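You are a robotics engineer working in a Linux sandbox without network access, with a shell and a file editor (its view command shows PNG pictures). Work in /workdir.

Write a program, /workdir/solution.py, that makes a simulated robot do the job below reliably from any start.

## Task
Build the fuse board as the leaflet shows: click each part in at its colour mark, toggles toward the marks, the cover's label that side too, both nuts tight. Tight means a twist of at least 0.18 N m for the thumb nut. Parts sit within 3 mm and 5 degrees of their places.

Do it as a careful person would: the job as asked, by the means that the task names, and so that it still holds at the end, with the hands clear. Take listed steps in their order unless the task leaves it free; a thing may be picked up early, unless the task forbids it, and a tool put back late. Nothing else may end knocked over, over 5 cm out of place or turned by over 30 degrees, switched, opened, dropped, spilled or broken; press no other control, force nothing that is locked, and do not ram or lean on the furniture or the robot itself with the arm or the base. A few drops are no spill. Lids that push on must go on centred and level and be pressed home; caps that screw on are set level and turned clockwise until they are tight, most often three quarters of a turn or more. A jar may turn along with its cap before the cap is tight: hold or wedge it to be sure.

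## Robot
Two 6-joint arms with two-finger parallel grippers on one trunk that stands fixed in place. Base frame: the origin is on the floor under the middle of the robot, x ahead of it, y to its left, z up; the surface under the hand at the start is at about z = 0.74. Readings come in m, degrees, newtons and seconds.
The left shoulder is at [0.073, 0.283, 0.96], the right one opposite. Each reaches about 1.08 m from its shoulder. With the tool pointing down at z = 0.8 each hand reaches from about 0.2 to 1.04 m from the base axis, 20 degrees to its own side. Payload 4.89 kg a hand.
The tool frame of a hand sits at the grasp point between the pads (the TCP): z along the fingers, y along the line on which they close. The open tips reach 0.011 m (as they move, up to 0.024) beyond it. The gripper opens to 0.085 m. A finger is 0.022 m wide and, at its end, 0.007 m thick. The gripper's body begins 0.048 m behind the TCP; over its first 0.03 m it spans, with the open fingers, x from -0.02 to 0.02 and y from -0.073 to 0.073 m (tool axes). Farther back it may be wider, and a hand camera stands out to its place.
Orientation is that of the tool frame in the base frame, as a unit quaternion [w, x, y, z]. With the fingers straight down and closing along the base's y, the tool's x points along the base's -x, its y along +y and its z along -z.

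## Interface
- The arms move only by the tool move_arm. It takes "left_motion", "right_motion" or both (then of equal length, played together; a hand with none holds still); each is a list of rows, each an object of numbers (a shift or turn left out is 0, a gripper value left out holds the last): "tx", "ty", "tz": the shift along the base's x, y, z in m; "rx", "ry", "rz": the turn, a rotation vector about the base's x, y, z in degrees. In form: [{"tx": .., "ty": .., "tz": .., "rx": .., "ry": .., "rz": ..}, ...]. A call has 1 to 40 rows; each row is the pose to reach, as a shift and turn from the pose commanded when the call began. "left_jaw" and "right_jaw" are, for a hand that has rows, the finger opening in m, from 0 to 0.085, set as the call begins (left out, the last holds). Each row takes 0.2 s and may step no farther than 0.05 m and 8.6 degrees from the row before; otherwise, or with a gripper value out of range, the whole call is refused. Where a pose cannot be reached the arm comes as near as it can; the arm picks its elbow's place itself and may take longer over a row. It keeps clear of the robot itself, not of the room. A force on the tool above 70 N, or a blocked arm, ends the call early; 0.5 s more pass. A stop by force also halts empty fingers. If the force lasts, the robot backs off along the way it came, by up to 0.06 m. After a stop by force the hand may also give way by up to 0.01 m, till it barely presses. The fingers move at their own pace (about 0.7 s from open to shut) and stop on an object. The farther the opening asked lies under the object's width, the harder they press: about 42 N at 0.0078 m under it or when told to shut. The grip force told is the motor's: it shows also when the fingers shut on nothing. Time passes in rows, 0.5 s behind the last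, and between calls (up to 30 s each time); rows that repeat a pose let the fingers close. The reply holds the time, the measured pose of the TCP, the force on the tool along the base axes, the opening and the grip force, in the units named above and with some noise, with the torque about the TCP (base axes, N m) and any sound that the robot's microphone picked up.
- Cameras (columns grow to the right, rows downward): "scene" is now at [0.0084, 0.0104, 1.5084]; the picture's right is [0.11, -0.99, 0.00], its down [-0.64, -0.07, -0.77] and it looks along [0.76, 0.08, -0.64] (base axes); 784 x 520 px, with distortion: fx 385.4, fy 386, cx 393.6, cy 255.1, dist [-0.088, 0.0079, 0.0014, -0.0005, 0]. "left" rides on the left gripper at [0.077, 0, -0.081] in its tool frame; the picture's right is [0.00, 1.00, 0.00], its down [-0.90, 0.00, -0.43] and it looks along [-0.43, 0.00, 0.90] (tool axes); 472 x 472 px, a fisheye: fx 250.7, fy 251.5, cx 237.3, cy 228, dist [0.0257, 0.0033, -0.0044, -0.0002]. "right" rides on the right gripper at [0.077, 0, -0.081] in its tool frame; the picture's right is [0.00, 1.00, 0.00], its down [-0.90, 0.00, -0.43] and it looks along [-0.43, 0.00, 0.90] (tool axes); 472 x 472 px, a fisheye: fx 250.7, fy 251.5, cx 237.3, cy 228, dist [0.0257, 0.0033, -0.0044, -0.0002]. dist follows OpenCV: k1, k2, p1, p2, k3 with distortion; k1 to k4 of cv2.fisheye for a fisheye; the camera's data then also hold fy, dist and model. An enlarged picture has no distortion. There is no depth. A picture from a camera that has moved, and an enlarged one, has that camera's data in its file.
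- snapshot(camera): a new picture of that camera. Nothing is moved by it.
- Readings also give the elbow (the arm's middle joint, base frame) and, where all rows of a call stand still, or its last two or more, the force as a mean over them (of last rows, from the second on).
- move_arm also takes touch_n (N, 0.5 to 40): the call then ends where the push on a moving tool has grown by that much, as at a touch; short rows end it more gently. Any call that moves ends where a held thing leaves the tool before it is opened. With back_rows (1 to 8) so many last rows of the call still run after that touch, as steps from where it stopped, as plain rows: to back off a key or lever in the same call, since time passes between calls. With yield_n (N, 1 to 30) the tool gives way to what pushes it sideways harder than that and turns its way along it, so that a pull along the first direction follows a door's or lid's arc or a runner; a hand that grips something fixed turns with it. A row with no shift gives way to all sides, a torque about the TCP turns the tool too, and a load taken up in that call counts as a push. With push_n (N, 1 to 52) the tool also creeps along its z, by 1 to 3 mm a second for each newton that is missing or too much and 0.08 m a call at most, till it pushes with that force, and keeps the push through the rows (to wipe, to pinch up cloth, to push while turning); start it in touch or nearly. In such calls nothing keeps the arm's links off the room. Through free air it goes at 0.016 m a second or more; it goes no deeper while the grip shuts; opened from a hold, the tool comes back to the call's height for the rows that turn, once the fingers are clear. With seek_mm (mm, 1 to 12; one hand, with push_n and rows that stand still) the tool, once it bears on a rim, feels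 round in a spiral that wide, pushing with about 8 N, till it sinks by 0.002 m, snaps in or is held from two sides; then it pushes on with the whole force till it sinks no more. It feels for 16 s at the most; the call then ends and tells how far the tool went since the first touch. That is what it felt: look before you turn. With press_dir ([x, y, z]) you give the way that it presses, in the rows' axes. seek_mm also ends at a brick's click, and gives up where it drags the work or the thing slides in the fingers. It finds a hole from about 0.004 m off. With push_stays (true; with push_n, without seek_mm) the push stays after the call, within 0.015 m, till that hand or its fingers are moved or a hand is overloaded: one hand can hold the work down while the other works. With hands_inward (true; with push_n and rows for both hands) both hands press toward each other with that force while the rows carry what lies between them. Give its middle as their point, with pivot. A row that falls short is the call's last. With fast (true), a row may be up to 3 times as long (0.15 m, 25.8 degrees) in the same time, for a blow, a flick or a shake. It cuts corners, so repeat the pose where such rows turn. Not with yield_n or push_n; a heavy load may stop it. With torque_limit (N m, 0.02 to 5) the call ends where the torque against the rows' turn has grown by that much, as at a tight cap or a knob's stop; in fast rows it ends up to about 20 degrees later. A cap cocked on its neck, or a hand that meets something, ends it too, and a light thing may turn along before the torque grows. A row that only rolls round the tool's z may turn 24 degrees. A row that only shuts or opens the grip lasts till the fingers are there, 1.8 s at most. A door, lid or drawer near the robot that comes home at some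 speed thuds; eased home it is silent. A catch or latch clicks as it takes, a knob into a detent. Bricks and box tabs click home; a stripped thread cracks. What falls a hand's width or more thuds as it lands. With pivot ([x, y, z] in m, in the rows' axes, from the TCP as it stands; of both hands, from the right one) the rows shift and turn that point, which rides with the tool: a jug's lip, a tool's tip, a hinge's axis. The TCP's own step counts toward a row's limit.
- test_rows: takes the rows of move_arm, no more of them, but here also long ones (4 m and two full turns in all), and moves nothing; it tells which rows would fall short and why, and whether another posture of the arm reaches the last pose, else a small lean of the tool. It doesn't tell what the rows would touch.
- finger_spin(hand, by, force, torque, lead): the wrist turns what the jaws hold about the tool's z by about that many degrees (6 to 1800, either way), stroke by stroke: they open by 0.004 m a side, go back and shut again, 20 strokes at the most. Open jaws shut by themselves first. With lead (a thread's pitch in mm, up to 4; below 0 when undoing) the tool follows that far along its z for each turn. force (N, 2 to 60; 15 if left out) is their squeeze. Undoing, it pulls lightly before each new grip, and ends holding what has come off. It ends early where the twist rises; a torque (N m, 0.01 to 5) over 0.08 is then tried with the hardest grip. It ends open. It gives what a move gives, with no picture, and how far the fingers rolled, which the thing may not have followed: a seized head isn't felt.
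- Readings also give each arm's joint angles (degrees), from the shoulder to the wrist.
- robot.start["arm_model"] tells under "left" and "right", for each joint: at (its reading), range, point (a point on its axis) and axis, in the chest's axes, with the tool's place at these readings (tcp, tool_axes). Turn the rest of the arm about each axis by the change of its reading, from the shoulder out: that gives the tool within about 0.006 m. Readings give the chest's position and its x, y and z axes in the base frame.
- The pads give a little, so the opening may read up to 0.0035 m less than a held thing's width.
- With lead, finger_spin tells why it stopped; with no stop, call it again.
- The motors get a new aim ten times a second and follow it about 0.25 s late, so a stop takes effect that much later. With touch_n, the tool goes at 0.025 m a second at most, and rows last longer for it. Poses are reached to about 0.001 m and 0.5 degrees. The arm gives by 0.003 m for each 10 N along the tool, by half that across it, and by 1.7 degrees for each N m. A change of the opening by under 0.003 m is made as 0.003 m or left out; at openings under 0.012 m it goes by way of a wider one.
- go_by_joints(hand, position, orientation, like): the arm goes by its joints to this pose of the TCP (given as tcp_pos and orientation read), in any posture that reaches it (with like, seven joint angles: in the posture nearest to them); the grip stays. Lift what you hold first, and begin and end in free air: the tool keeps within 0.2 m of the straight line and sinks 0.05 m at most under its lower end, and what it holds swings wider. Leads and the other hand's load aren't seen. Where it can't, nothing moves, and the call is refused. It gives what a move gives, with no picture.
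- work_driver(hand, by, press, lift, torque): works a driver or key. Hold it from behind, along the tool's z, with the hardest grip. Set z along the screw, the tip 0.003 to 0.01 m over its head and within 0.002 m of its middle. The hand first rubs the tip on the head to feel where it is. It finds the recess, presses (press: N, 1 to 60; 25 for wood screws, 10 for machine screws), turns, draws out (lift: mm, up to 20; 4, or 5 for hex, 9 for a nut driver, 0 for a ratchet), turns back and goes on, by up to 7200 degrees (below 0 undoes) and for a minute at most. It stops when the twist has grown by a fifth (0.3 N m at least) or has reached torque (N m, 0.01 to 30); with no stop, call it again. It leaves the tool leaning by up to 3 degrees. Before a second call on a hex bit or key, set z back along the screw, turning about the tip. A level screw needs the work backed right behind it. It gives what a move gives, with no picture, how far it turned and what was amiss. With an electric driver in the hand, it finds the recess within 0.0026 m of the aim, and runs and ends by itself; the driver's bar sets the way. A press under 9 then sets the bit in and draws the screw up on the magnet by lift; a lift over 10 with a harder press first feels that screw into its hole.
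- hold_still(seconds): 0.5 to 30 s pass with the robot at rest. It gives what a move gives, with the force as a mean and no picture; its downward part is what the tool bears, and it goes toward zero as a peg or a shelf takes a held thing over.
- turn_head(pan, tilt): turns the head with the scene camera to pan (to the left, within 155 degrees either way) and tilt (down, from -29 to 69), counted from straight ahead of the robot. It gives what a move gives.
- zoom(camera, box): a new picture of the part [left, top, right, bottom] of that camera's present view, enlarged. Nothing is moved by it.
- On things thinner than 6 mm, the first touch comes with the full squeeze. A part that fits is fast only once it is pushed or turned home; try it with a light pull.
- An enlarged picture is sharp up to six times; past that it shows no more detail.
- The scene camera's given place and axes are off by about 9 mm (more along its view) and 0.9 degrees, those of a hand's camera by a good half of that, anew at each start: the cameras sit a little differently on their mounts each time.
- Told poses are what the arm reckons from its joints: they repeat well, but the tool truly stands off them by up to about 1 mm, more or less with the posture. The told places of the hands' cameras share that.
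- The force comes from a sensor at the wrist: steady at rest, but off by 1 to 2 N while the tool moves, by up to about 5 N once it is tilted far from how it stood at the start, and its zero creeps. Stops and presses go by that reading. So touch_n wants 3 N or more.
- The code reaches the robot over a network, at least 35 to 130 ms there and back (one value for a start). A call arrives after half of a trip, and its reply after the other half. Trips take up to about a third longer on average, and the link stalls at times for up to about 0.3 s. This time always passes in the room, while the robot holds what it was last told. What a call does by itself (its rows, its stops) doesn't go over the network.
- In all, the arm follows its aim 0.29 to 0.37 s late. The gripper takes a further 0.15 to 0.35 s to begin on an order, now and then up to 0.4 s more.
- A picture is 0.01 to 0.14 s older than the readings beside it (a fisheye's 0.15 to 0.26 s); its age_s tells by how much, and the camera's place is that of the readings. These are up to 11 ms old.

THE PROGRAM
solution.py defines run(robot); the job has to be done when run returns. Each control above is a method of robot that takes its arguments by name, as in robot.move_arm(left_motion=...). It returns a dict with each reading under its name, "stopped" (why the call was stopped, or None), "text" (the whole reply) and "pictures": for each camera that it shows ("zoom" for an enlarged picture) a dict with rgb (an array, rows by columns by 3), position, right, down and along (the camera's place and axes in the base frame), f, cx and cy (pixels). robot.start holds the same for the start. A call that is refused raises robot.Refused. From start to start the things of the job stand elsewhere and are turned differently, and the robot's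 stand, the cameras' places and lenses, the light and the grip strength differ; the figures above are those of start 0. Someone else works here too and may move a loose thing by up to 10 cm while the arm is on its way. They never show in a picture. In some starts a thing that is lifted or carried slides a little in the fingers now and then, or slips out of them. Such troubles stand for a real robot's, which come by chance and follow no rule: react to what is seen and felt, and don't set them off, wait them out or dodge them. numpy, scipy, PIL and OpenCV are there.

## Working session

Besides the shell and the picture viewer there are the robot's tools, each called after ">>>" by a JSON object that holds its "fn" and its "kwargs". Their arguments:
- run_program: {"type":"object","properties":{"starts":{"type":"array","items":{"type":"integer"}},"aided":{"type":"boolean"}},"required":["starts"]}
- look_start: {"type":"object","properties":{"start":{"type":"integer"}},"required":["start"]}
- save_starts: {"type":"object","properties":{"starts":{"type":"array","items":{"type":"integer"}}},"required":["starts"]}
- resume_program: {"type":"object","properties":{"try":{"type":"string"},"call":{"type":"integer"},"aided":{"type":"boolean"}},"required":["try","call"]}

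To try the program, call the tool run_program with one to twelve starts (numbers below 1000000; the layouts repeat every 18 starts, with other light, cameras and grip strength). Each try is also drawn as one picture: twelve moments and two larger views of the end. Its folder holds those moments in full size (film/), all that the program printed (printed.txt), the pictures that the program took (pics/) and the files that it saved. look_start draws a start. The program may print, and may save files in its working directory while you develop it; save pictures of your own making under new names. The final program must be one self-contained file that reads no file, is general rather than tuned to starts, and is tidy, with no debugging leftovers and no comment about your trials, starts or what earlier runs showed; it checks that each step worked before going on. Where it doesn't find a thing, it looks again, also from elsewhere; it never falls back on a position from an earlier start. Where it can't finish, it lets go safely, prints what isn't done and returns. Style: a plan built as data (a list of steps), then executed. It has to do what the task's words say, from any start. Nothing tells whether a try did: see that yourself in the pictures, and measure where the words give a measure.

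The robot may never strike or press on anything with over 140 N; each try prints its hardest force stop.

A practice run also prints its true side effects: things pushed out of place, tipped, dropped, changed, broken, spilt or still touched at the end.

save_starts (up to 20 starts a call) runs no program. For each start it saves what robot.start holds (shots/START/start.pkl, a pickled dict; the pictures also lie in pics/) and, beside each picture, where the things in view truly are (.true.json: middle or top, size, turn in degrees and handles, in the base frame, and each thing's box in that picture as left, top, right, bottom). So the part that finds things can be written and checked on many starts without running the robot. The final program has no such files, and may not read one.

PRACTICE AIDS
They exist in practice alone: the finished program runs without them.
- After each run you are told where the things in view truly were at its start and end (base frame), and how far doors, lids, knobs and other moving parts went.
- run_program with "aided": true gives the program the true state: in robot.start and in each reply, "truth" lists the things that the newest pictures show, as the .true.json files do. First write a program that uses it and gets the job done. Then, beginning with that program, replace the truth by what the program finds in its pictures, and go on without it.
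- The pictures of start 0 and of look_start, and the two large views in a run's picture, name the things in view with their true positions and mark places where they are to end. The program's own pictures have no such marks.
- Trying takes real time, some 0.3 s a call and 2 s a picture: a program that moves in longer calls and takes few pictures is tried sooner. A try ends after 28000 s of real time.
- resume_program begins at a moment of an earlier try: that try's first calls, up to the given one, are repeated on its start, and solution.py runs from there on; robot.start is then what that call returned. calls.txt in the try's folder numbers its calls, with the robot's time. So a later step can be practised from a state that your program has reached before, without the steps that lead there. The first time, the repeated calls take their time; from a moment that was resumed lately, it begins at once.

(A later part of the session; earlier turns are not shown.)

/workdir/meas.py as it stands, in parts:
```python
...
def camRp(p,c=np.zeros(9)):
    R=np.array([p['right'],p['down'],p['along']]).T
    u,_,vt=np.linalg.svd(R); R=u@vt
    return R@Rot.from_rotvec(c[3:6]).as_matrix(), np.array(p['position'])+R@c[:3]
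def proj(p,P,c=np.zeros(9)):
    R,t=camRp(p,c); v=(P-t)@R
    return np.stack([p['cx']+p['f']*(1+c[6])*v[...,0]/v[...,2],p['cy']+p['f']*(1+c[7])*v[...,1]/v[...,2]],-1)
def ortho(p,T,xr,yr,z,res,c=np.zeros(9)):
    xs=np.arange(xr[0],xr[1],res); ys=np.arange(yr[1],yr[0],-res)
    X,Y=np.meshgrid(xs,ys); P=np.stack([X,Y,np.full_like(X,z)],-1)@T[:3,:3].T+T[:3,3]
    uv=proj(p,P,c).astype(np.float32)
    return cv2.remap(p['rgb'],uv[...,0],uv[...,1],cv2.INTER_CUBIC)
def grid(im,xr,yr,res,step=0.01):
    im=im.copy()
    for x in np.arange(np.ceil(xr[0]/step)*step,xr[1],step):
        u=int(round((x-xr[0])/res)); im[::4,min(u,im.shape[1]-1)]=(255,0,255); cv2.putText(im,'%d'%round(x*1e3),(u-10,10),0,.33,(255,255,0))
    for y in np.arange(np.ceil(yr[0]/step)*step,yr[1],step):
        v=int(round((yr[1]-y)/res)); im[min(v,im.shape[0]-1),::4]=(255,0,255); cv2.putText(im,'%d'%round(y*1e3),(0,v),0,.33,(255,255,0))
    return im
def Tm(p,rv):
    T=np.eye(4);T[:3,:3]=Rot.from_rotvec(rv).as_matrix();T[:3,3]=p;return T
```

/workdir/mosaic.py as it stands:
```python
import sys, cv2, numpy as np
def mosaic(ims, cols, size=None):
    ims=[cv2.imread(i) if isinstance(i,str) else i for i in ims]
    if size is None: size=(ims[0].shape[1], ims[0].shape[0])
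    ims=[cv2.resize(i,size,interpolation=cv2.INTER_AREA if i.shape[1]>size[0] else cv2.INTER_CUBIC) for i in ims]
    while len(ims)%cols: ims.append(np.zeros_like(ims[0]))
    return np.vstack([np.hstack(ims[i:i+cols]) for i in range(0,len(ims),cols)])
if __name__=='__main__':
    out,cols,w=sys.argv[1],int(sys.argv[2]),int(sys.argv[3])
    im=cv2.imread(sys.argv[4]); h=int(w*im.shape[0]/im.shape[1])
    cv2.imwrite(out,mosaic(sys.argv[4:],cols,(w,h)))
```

View /workdir/v/a.png

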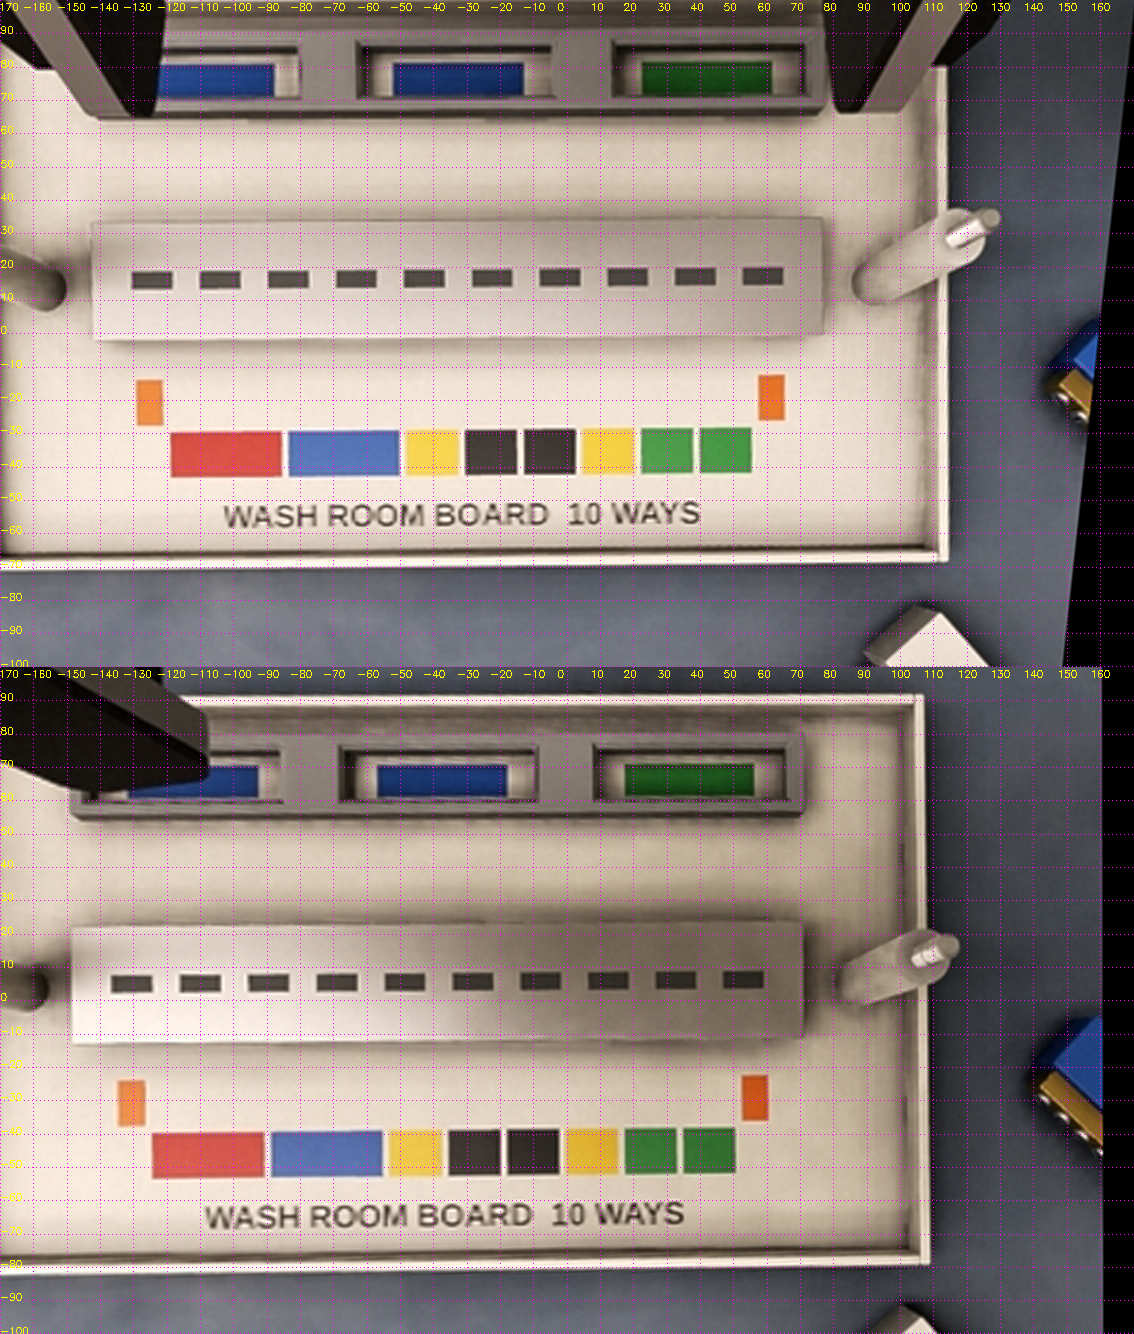

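```bash
cd /workdir; cat >> meas.py <<'E'
def rect(x0,x1,y0,y1,z):
    c=[(x0,y0,z),(x1,y0,z),(x1,y1,z),(x0,y1,z)]
    return [(c[i],c[(i+1)%4]) for i in range(4)]
def circle(x,y,z,r,n=16):
    a=np.linspace(0,2*np.pi,n+1); h=np.pi/n*0.3
    m=(a[:-1]+a[1:])/2
    return [((x+r*np.cos(t)+r*h*np.sin(t),y+r*np.sin(t)-r*h*np.cos(t),z),(x+r*np.cos(t)-r*h*np.sin(t),y+r*np.sin(t)+r*h*np.cos(t),z)) for t in m]
def find_edges(p,A,B,c,rng_px,thr=8,per=8):
    a=proj(p,A,c); b=proj(p,B,c); out=[]
    if 'f32' not in p: p['f32']=cv2.GaussianBlur(p['rgb'].astype(np.float32),(0,0),0.8)
    im=p['f32']; H,W=im.shape[:2]
    for k in range(len(A)):
        l=np.linalg.norm(b[k]-a[k])
        if not l<3000: continue
        n=int(np.clip(l/per,1,25)); t=(np.arange(n)+.5)/n*0.8+0.1
        uv=a[k]+t[:,None]*(b[k]-a[k]); d=(b[k]-a[k])/l; nr=np.array([-d[1],d[0]])
        ok=(uv.min(1)>rng_px+3)&(uv[:,0]<W-rng_px-4)&(uv[:,1]<H-rng_px-4); uv=uv[ok]
        if not len(uv): continue
        s=np.arange(-rng_px-1,rng_px+1.01,.5)
        g=0
        for o in(-1.5,0,1.5):
            q=(uv[:,None]+s[None,:,None]*nr+o*d).astype(np.float32)
            g=g+cv2.remap(im,q[...,0],q[...,1],cv2.INTER_LINEAR)/3
        G=np.linalg.norm(g[:,2:]-g[:,:-2],axis=2); i=G.argmax(1)
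        for j in range(len(uv)):
            if 0<i[j]<G.shape[1]-1 and G[j,i[j]]>thr:
                lo,hi=max(0,i[j]-3),min(G.shape[1],i[j]+4); w=np.clip(G[j,lo:hi]-.5*G[j,i[j]],0,None)
                out.append((k,*(uv[j]+nr*(w@s[1:-1][lo:hi])/w.sum())))
    return np.array(out).reshape(-1,3)
def linres(p,A,B,c,E):
    k=E[:,0].astype(int); a=proj(p,A[k],c); b=proj(p,B[k],c); d=b-a; d/=np.linalg.norm(d,axis=1)[:,None]
    return (E[:,1]-a[:,0])*-d[:,1]+(E[:,2]-a[:,1])*d[:,0]
def draw(p,A,B,c,E=None,sc=1):
    im=cv2.resize(p['rgb'][...,::-1].copy(),None,fx=sc,fy=sc,interpolation=cv2.INTER_CUBIC); a=proj(p,A,c); b=proj(p,B,c)
    for u,v in zip(a,b):
        if max(abs(u).max(),abs(v).max())<5000: cv2.line(im,tuple(np.round(((u+.5)*sc-.5)*16).astype(int)),tuple(np.round(((v+.5)*sc-.5)*16).astype(int)),(255,0,255),1,cv2.LINE_AA,4)
    return im
E
cat > m1.py <<'E'
from meas import *
L=pickle.load(open('runs/004_start0/log.pkl','rb'))
Bd=[p for p in L if p['tag']=='board']
T=Tm([0.774,0.055,0.74],[0,0,-np.pi/2])
pts={'red':[(-72,-50)],'yel':[(-9,-50),(45,-50)],'org':[(-95,-35),(95,-35)]}
obs=[]
for p in Bd[::4]:
    hsv=cv2.cvtColor(p['rgb'],cv2.COLOR_RGB2HSV); h,s,v=[hsv[...,i].astype(int) for i in range(3)]
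    M={'red':((h<4)|(h>172))&(s>140)&(v>80),'yel':(h>19)&(h<30)&(s>140)&(v>100),'org':(h>6)&(h<17)&(s>160)&(v>120)}
    for k,m in M.items():
        n,lab,st,cen=cv2.connectedComponentsWithStats(m.astype(np.uint8)); cen=cen[1:][st[1:,4]>40]
        for q in pts[k]:
            P=np.array([*q,6])*1e-3; uv=proj(p,T[:3,:3]@P+T[:3,3])
            if len(cen):
                d=np.linalg.norm(cen-uv,axis=1)
                if d.min()<25: obs.append((p,P,cen[d.argmin()]))
def f(x):
    T=Tm(x[:3],x[3:6]); return np.concatenate([proj(p,T[:3,:3]@P+T[:3,3],np.r_[x[6:],0,0,0])-uv for p,P,uv in obs])
r=least_squares(f,np.r_[0.774,0.055,0.74,0,0,-np.pi/2,np.zeros(6)],loss='soft_l1'); print(len(obs),np.round(r.x,4),np.median(abs(r.fun)))
D=dict(zf=6,ym=-50,hm=14,wm=16,pitch=18,xo=95,yo=-35,wo=8,ho=14,zr=13.5,ps=20,ws=12,hs=5,xs=0)
def model(D):
    S=[]
    for x,w in[(-4,2),(-2,2)]+[(i-.5,1) for i in range(6)]:
        x*=D['pitch']; w=D['wm']+(w-1)*D['pitch']; S+=rect(x-w/2,x+w/2,D['ym']-D['hm']/2,D['ym']+D['hm']/2,6)
    for s in(-1,1): S+=rect(s*D['xo']-D['wo']/2,s*D['xo']+D['wo']/2,D['yo']-D['ho']/2,D['yo']+D['ho']/2,6)
    for i in range(10):
        x=(i-4.5)*D['ps']+D['xs']; S+=rect(x-D['ws']/2,x+D['ws']/2,-D['hs']/2,D['hs']/2,D['zr'])
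    S=np.array(S)*1e-3; return S[:,0],S[:,1]
keys=[k for k in D if k!='zf']
x=np.r_[r.x,0,0,[D[k] for k in keys]]
def un(x):
    T=Tm(x[:3],x[3:6]); A,B=model(dict(zip(keys,x[14:]))); return A@T[:3,:3].T+T[:3,3],B@T[:3,:3].T+T[:3,3],np.r_[x[6:14],0]
for it,mm in enumerate((2.5,1.5,1,.8,.8)):
    A,B,c=un(x); Es=[find_edges(p,A,B,c,max(2,int(mm*1e-3*p['f']/.27)),15) for p in Bd]
    def f(x):
        A,B,c=un(x); return np.concatenate([linres(p,A,B,c,E)*270/p['f'] for p,E in zip(Bd,Es)]+[x[12:14]*(1e4 if it<3 else 0)])
    r=least_squares(f,x,loss='cauchy',f_scale=.3,x_scale=np.r_[np.ones(14)*1e-3,np.ones(len(keys))]); x=r.x
    print(np.round(x[:14],4),np.median(abs(r.fun)),len(r.fun)); print(dict(zip(keys,np.round(x[14:],2).tolist())))
A,B,c=un(x)
for p,E in zip(Bd,Es):
    g=lambda y:linres(p,A,B,c+np.r_[y*1e-3,0,np.zeros(6)],E)*270/p['f']
    if len(E)>20: r=least_squares(g,[0,0],loss='cauchy',f_scale=.2); print(np.round(r.x,2),'%.3f'%np.median(abs(r.fun)),end=' | ')
    if p is Bd[-1] or Bd[[id(q) for q in Bd].index(id(p))+1]['f']<450: print()
pickle.dump(x,open('m1.pkl','wb'))
E
python3 m1.py
```

```text
51 [ 0.7701  0.0501  0.7407  0.0328 -0.0357 -1.5586 -0.002  -0.0029 -0.0047
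  0.0145 -0.0053 -0.0025] 0.3352895014245263
[ 7.7090e-01  4.9600e-02  7.3900e-01  3.1000e-03 -2.5000e-03 -1.5725e+00
 -7.0000e-04 -2.5000e-03 -4.7000e-03  1.6300e-02 -1.1500e-02  8.7000e-03
 -8.4000e-03 -1.1400e-02] 0.12062712664632583 6838
{'ym': -51.35, 'hm': 14.15, 'wm': 16.31, 'pitch': 18.14, 'xo': 95.91, 'yo': -35.24, 'wo': 8.17, 'ho': 14.17, 'zr': 15.96, 'ps': 20.14, 'ws': 12.12, 'hs': 5.26, 'xs': 0.02}
[ 7.7110e-01  4.9700e-02  7.3900e-01  2.7000e-03 -2.1000e-03 -1.5724e+00
 -8.0000e-04 -2.5000e-03 -5.8000e-03  1.6100e-02 -1.1400e-02  8.8000e-03
 -8.6000e-03 -1.1500e-02] 0.10512009544282919 6824
{'ym': -51.56, 'hm': 14.21, 'wm': 16.31, 'pitch': 18.21, 'xo': 96.3, 'yo': -35.38, 'wo': 8.19, 'ho': 14.23, 'zr': 16.0, 'ps': 20.22, 'ws': 12.17, 'hs': 5.28, 'xs': 0.03}
[ 7.7110e-01  4.9700e-02  7.3900e-01  2.9000e-03 -2.3000e-03 -1.5721e+00
 -8.0000e-04 -2.5000e-03 -5.7000e-03  1.6100e-02 -1.1300e-02  8.4000e-03
 -8.4000e-03 -1.1300e-02] 0.10329353262102024 6989
{'ym': -51.53, 'hm': 14.2, 'wm': 16.28, 'pitch': 18.2, 'xo': 96.25, 'yo': -35.37, 'wo': 8.19, 'ho': 14.23, 'zr': 15.99, 'ps': 20.21, 'ws': 12.16, 'hs': 5.28, 'xs': 0.04}
[ 7.7110e-01  4.9700e-02  7.3890e-01  3.3000e-03 -2.6000e-03 -1.5719e+00
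 -8.0000e-04 -2.5000e-03 -5.9000e-03  1.6000e-02 -1.1200e-02  8.4000e-03
 -8.9000e-03 -1.1600e-02] 0.10090127186621382 6961
{'ym': -51.6, 'hm': 14.22, 'wm': 16.29, 'pitch': 18.22, 'xo': 96.37, 'yo': -35.41, 'wo': 8.2, 'ho': 14.24, 'zr': 15.99, 'ps': 20.23, 'ws': 12.17, 'hs': 5.29, 'xs': 0.04}
[ 7.7110e-01  4.9700e-02  7.3890e-01  3.3000e-03 -2.6000e-03 -1.5719e+00
 -8.0000e-04 -2.5000e-03 -5.9000e-03  1.6000e-02 -1.1200e-02  8.3000e-03
 -8.8000e-03 -1.1600e-02] 0.10106345228805476 6957
{'ym': -51.6, 'hm': 14.22, 'wm': 16.29, 'pitch': 18.23, 'xo': 96.38, 'yo': -35.41, 'wo': 8.2, 'ho': 14.24, 'zr': 15.99, 'ps': 20.24, 'ws': 12.18, 'hs': 5.29, 'xs': 0.04}
[0.05 0.07] 0.066 | [-0.01 -0.03] 0.019 | [-0.12 -0.11] 0.035 | [-0.06 -0.05] 0.022 | 
[1.14 0.89] 0.102 | [-4.3409e+02 -2.0000e-02] 0.012 | [0.37 0.35] 0.095 | [0.04 0.26] 0.071 | 
[-0.05  0.22] 0.066 | [-0.14  0.13] 0.041 | [-0.31  0.07] 0.056 | [-0.2   0.16] 0.082 | 
[0.28 0.06] 0.058 | [ 0.09 -0.03] 0.030 | [ 0.01 -0.1 ] 0.027 | [ 0.05 -0.1 ] 0.027 | 
[0.15 0.19] 0.086 | [-0.06  0.09] 0.024 | [0.04 0.13] 0.058 | [-0.03  0.04] 0.048 | 
[ 0.19 -0.04] 0.088 | [0.04 0.14] 0.028 | [-0.08 -0.11] 0.026 | [ 0.06 -0.17] 0.022 | 
[0.05 0.39] 0.086 | [-0.11 -0.02] 0.044 | [-0.06 -0.01] 0.037 | [-0.14 -0.02] 0.037 | 
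[-0.04 -0.01] 0.071 | [-0.13 -0.22] 0.031 | [-0.   -0.11] 0.044 | [ 0.01 -0.13] 0.033 | 
[-0.16  0.04] 0.078 | [-0.3  -0.09] 0.040 | [-0.2  -0.02] 0.026 | [-0.23 -0.01] 0.038 | 
[0.05 0.27] 0.127 | [0.04 0.18] 0.045 | [0.24 0.06] 0.043 | [ 0.24 -0.17] 0.055 | 
[ 0.03 -0.03] 0.074 | [-0.08 -0.15] 0.037 | [-0.02 -0.1 ] 0.027 | [-0.03 -0.07] 0.033 | 
```

```bash
cd /workdir; python3 - <<'E'
import re
s=open('meas.py').read()
s=s.replace("np.stack([p['cx']+","np.stack([c[8]+p['cx']+").replace(",p['cy']+p['f']*(1+c[7])",",c[8]+p['cy']+p['f']*(1+c[7])")
open('meas.py','w').write(s)
s=open('m1.py').read()
s=s.replace("keys=[k for k in D if k!='zf']","keys=[k for k in D if k not in('zf','pitch')]")
s=s.replace("x=np.r_[r.x,0,0,","x=np.r_[r.x,0,0,0,").replace("x[14:]","x[15:]").replace("np.r_[x[6:14],0]","x[6:15]").replace("np.ones(14)*1e-3,","np.ones(14)*1e-3,1,").replace("x[:14]","x[:15]").replace("model(dict(zip(keys,x[15:])))","model({**D,**dict(zip(keys,x[15:]))})")
s=s.replace("from meas import *","from meas import *\nnp.set_printoptions(suppress=True,linewidth=200)").replace("(1e4 if it<3 else 0)","0")
s=s.replace("zr=13.5","zr=16").replace("ym=-50","ym=-51").replace("(2.5,1.5,1,.8,.8)","(4,3,2.5,1.5,1,.8)")
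open('m1.py','w').write(s)
E
python3 m1.py | tail -14
```

```text
{'ym': -50.97, 'hm': 14.05, 'wm': 16.1, 'xo': 95.18, 'yo': -34.98, 'wo': 8.1, 'ho': 14.06, 'zr': 15.88, 'ps': 19.98, 'ws': 12.03, 'hs': 5.22, 'xs': 0.02}
[ 0.7707  0.0495  0.739   0.0039 -0.0033 -1.5716 -0.001  -0.0027 -0.0027  0.0168 -0.011   0.0081 -0.008  -0.0114 -0.3398] 0.09583716067625266 6957
{'ym': -50.97, 'hm': 14.05, 'wm': 16.09, 'xo': 95.18, 'yo': -34.99, 'wo': 8.1, 'ho': 14.06, 'zr': 15.86, 'ps': 19.98, 'ws': 12.03, 'hs': 5.22, 'xs': 0.02}
[-0.08 -0.04] 0.064 | [-0.02  0.01] 0.019 | [-0.11 -0.07] 0.031 | [-0.02 -0.02] 0.028 | 
[1.   0.73] 0.113 | [-451.61    0.06] 0.016 | [0.39 0.36] 0.098 | [0.07 0.27] 0.072 | 
[-0.15  0.12] 0.070 | [-0.12  0.15] 0.052 | [-0.28  0.11] 0.070 | [-0.15  0.2 ] 0.094 | 
[ 0.18 -0.05] 0.062 | [ 0.11 -0.02] 0.025 | [ 0.04 -0.07] 0.024 | [ 0.09 -0.05] 0.025 | 
[0.01 0.08] 0.087 | [-0.05  0.09] 0.023 | [0.07 0.15] 0.046 | [0.   0.08] 0.041 | 
[ 0.06 -0.17] 0.100 | [0.05 0.16] 0.030 | [-0.06 -0.09] 0.026 | [ 0.08 -0.16] 0.029 | 
[-0.11  0.22] 0.056 | [-0.1  -0.02] 0.044 | [-0.04  0.  ] 0.039 | [-0.14 -0.  ] 0.025 | 
[-0.15 -0.13] 0.053 | [-0.05 -0.21] 0.036 | [ 0.03 -0.1 ] 0.035 | [-0.04 -0.11] 0.036 | 
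[-0.24 -0.06] 0.080 | [-0.26 -0.05] 0.033 | [-0.16  0.01] 0.023 | [-0.21  0.03] 0.034 | 
[-0.06  0.16] 0.107 | [0.08 0.22] 0.035 | [0.28 0.08] 0.037 | [ 0.25 -0.15] 0.040 | 
[-0.1  -0.18] 0.068 | [-0.03 -0.12] 0.034 | [ 0.   -0.09] 0.028 | [-0.01 -0.07] 0.036 | 
```

```bash
cd /workdir; cat > m2.py <<'E'
from meas import *
import meas
np.set_printoptions(suppress=True,linewidth=200)
L=pickle.load(open('runs/004_start0/log.pkl','rb'))
Bd=[p for p in L if p['tag']=='board']; Bd=Bd[:4]+Bd[8:]
exec(open('m1.py').read().split("D=dict")[1].split("keys=")[0].join(["D=dict",""]))
D.update(ym=-51,xo=95.2,zr=15.9,hs=5.2,wm=16.1,wo=8.1)
x0=pickle.load(open('m1.pkl','rb'))
A0,B0=model(D)
T=Tm(x0[:3],x0[3:6]); A,B=A0@T[:3,:3].T+T[:3,3],B0@T[:3,:3].T+T[:3,3]
Es=[find_edges(p,A,B,x0[6:15],max(2,int(.8e-3*p['f']/.27)),15) for p in Bd]
def pj(p,P,c):
    R,t=camRp(p,c); v=(P-t)@R; n=v[...,:2]/v[...,2:]
    n=n*(1+c[11]*(n*n).sum(-1,keepdims=True))
    return np.stack([c[8]+p['cx']+p['f']*((1+c[6])*n[...,0]+c[9]),c[8]+p['cy']+p['f']*((1+c[6]+c[7])*n[...,1]+c[10])],-1)
meas.proj=pj
for name,free,pv in(('pose',[],0),('half',[8],0),('f',[6,8],0),('f,asp',[6,7,8],0),('f,pp',[6,8,9,10],0),('all',[6,7,8,9,10,11],0),('half',[8],1),('f',[6,8],1),('f,pp',[6,8,9,10],1),('all',[6,7,8,9,10,11],1)):
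    nv=len(Bd)//4*6*pv
    def f(x):
        T=Tm(x[:3],x[3:6]); A,B=A0@T[:3,:3].T+T[:3,3],B0@T[:3,:3].T+T[:3,3]; c=np.zeros(12); c[:6]=x[6:12]; c[free]=x[12:12+len(free)]
        v=x[12+len(free):].reshape(-1,6)
        return np.concatenate([linres(p,A,B,c+(np.r_[v[i//4],np.zeros(6)] if pv else 0),E)*270/p['f']*(.4 if i%4==0 else 1) for i,(p,E) in enumerate(zip(Bd,Es))]+[v.ravel()*100])
    r=least_squares(f,np.r_[x0[:12],np.zeros(len(free)+nv)],loss='cauchy',f_scale=.1,x_scale='jac')
    print(name,pv,np.round(r.x[:12+len(free)],4),'%.4f %.2f'%(np.median(abs(r.fun)),r.cost))
E
python3 m2.py
```

```text
pose 0 [ 0.7707  0.0495  0.7386  0.0023 -0.0019 -1.5728 -0.0007 -0.0041 -0.0049  0.0121 -0.0118  0.0087] 0.0766 22.44
half 0 [ 0.7707  0.0495  0.7386  0.0025 -0.0022 -1.5724 -0.0008 -0.0041 -0.0049  0.0122 -0.0116  0.0084 -0.342 ] 0.0707 21.43
f 0 [ 0.7707  0.0495  0.7387  0.0027 -0.0021 -1.5728 -0.0008 -0.0041 -0.004   0.0124 -0.0119  0.0087 -0.0034 -0.3425] 0.0706 21.23
f,asp 0 [ 0.7707  0.0495  0.7387  0.0046 -0.0036 -1.5731 -0.0009 -0.003  -0.0024  0.0165 -0.0114  0.0093 -0.0085 -0.0035 -0.3607] 0.0677 20.13
f,pp 0 [ 0.7707  0.0495  0.7386  0.0027 -0.0021 -1.5726 -0.0009 -0.0041 -0.0047  0.0103 -0.0135  0.0086 -0.001  -0.3342 -0.0021  0.0023] 0.0695 20.99
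all 0 [ 0.7707  0.0495  0.7387  0.0045 -0.0036 -1.573  -0.001  -0.0029 -0.0036  0.012  -0.0132  0.0092 -0.0043 -0.0037 -0.3571 -0.0022  0.0049 -0.0019] 0.0666 19.83
half 1 [ 0.7706  0.0495  0.7383  0.0007 -0.001  -1.572  -0.0012 -0.0044 -0.0047  0.0121 -0.01    0.0085 -0.3244] 0.0408 9.61
f 1 [ 0.7706  0.0495  0.7383  0.0007 -0.0009 -1.5719 -0.0012 -0.0044 -0.0048  0.012  -0.01    0.0085  0.0007 -0.3251] 0.0408 9.61
f,pp 1 [ 0.7706  0.0495  0.7383  0.0007 -0.0009 -1.5719 -0.0012 -0.0044 -0.005   0.0117 -0.01    0.0085  0.0011 -0.325   0.      0.0003] 0.0409 9.61
all 1 [ 0.7706  0.0496  0.7395  0.0015 -0.0017 -1.5708 -0.0015 -0.003  -0.0069  0.0099 -0.0096  0.0076  0.0048 -0.0017 -0.324  -0.0002  0.0048  0.0007] 0.0408 9.54
```

```bash
cd /workdir; cat > m3.py <<'E'
from meas import *
L=pickle.load(open('runs/004_start0/log.pkl','rb'))
c=np.array([-0.001,-0.0043,-0.0048,0.0121,-0.0108,0.0086,0,0,-0.35])
ims=[]
for i,P,yaw,z,h in((44,[0.618,-0.084],-138,.0176,.05),(72,[0.885,-0.409],57,.0356,.05),(51,[0.586,0.055],107,.0096,.035),(65,[0.73,-0.157],-134,.014,.035),(58,[0.582,0.151],0,.016,.02),(71,[0.73,-0.157],-134,.012,.035)):
    T=Tm([*P,0.74],[0,0,np.radians(yaw)]); res=h/330
    ims.append(grid(ortho(L[i],T,(-h,h),(-h,h),z,res,c),(-h,h),(-h,h),res,.005)[:660,:660,::-1])
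cv2.imwrite('v/a.png',mosaic(ims,3))
g=lambda ii:[L[i]['rgb'][...,::-1] for i in ii]
cv2.imwrite('v/b.png',mosaic(g([82,83,84,85,86,87,74,76]),4))
E
python3 m3.py
```

```text
(no output)
```

View /workdir/v/a.png

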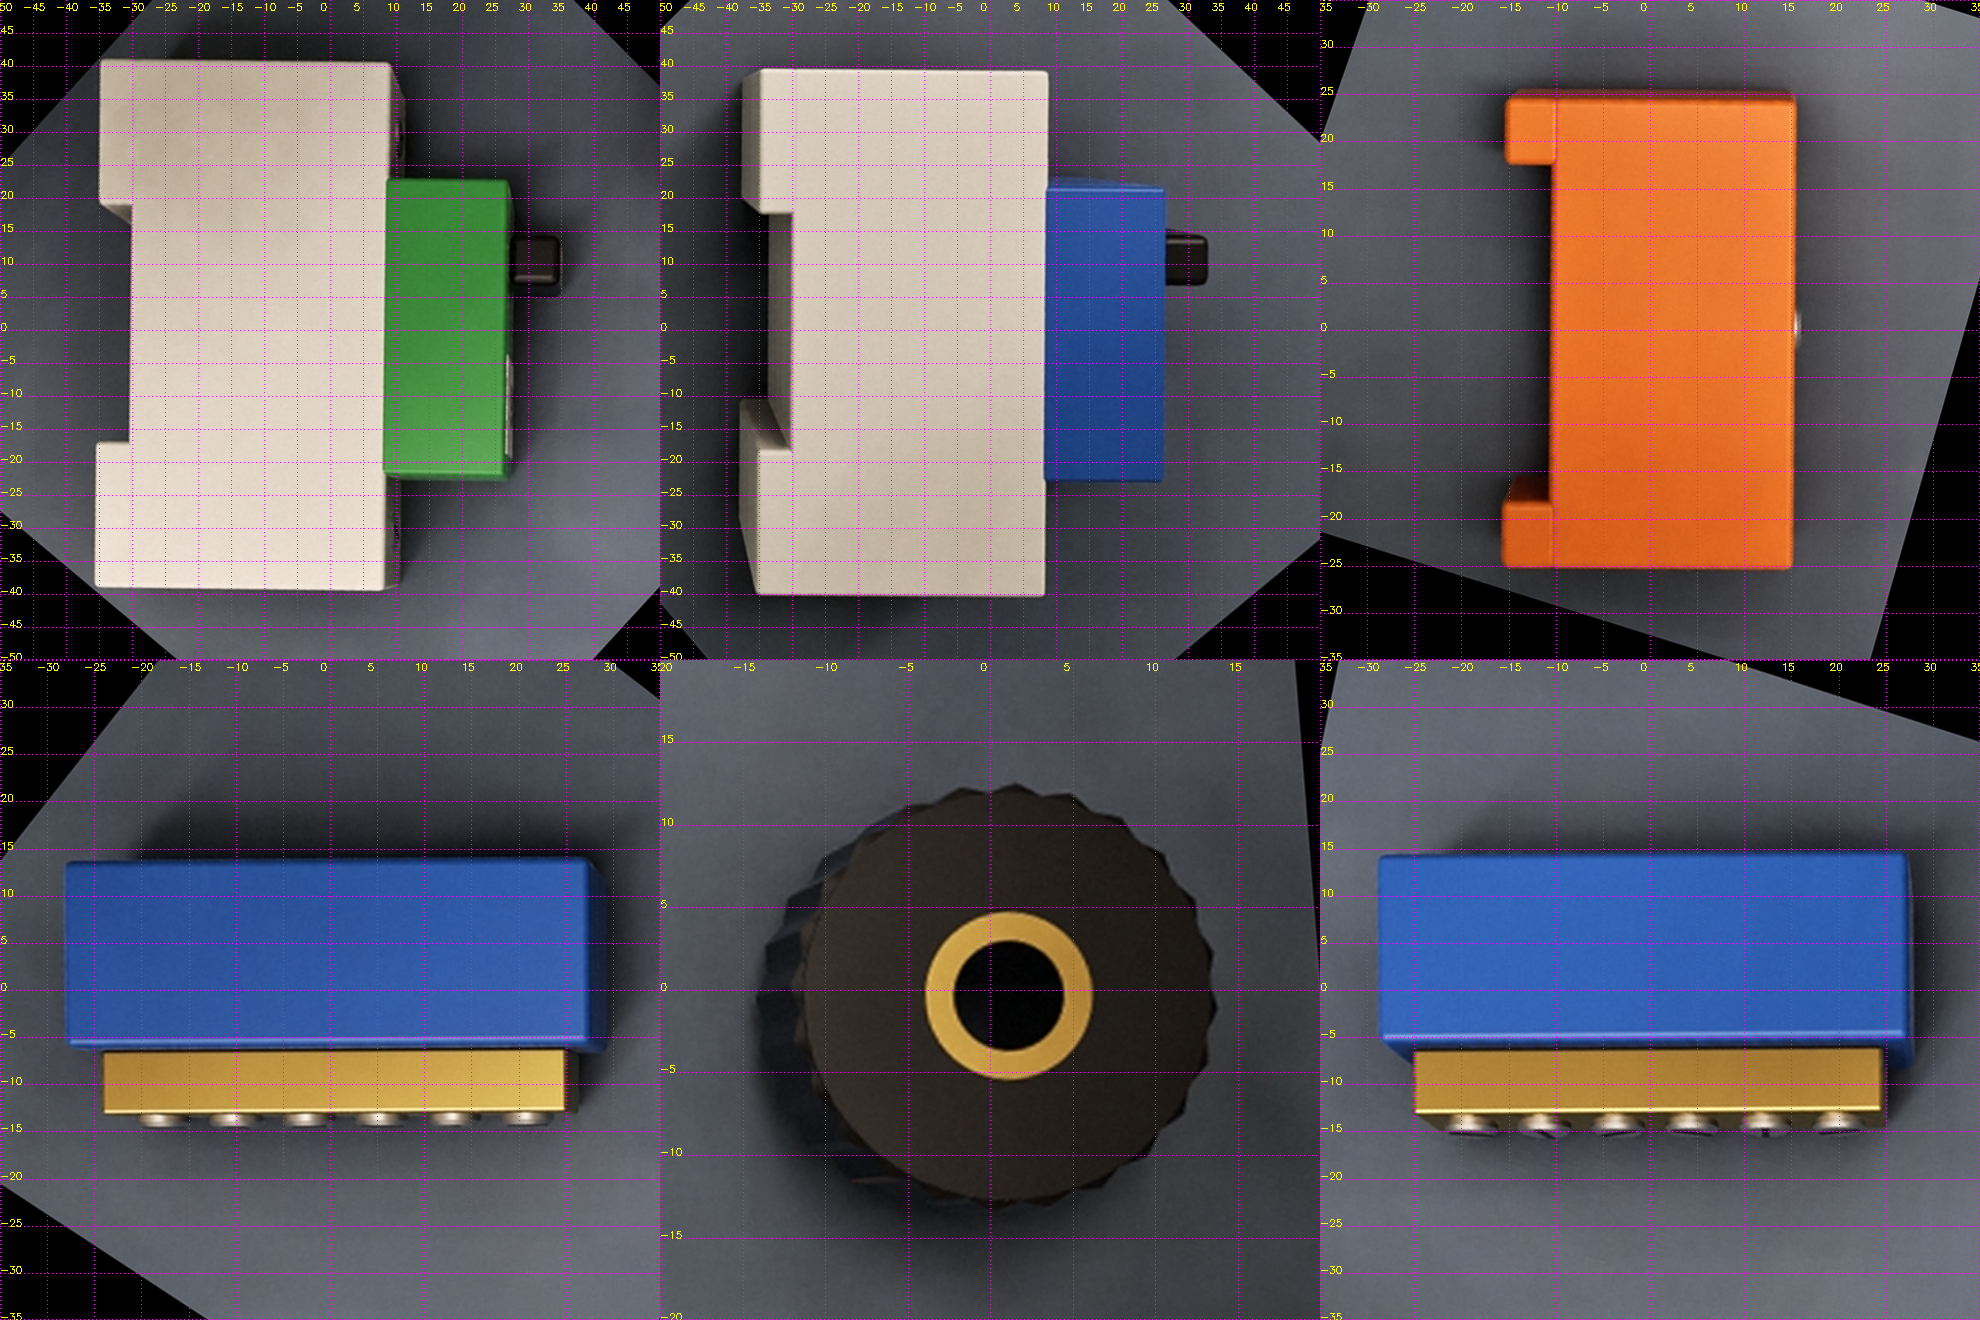

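View /workdir/v/b.png

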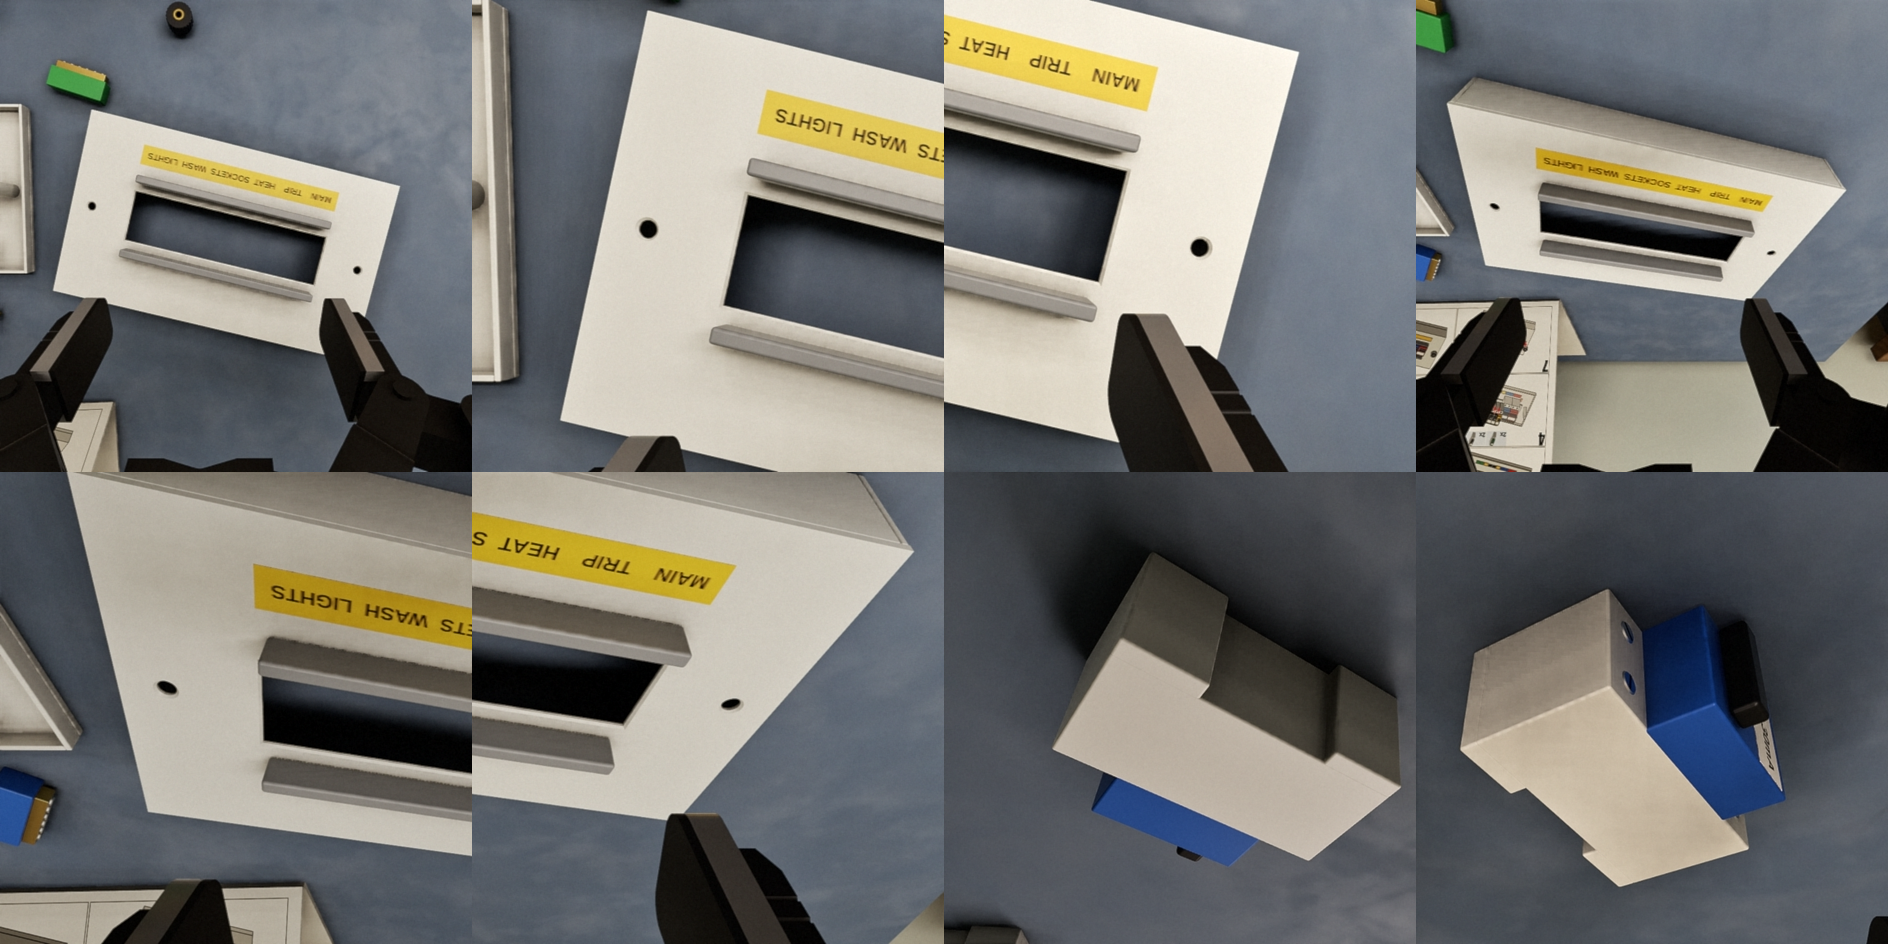

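```bash
cd /workdir; python3 - <<'E'
from meas import *
L=pickle.load(open('runs/004_start0/log.pkl','rb'))
c=np.array([-0.001,-0.0043,-0.0048,0.0121,-0.0108,0.0086,0,0,-0.35])
ims=[L[i]['rgb'][...,::-1] for i in (9,11,17,19,41,43,33,39)]
cv2.imwrite('v/a.png',mosaic(ims,4))
T=Tm([0.817,0.399,0.74],[0,0,np.radians(-103)])
cv2.imwrite('v/b.png',grid(ortho(L[82],T,(-.16,.16),(-.1,.1),0.049,.0003),(-.16,.16),(-.1,.1),.0003)[...,::-1])
E
```

```text
(no output)
```

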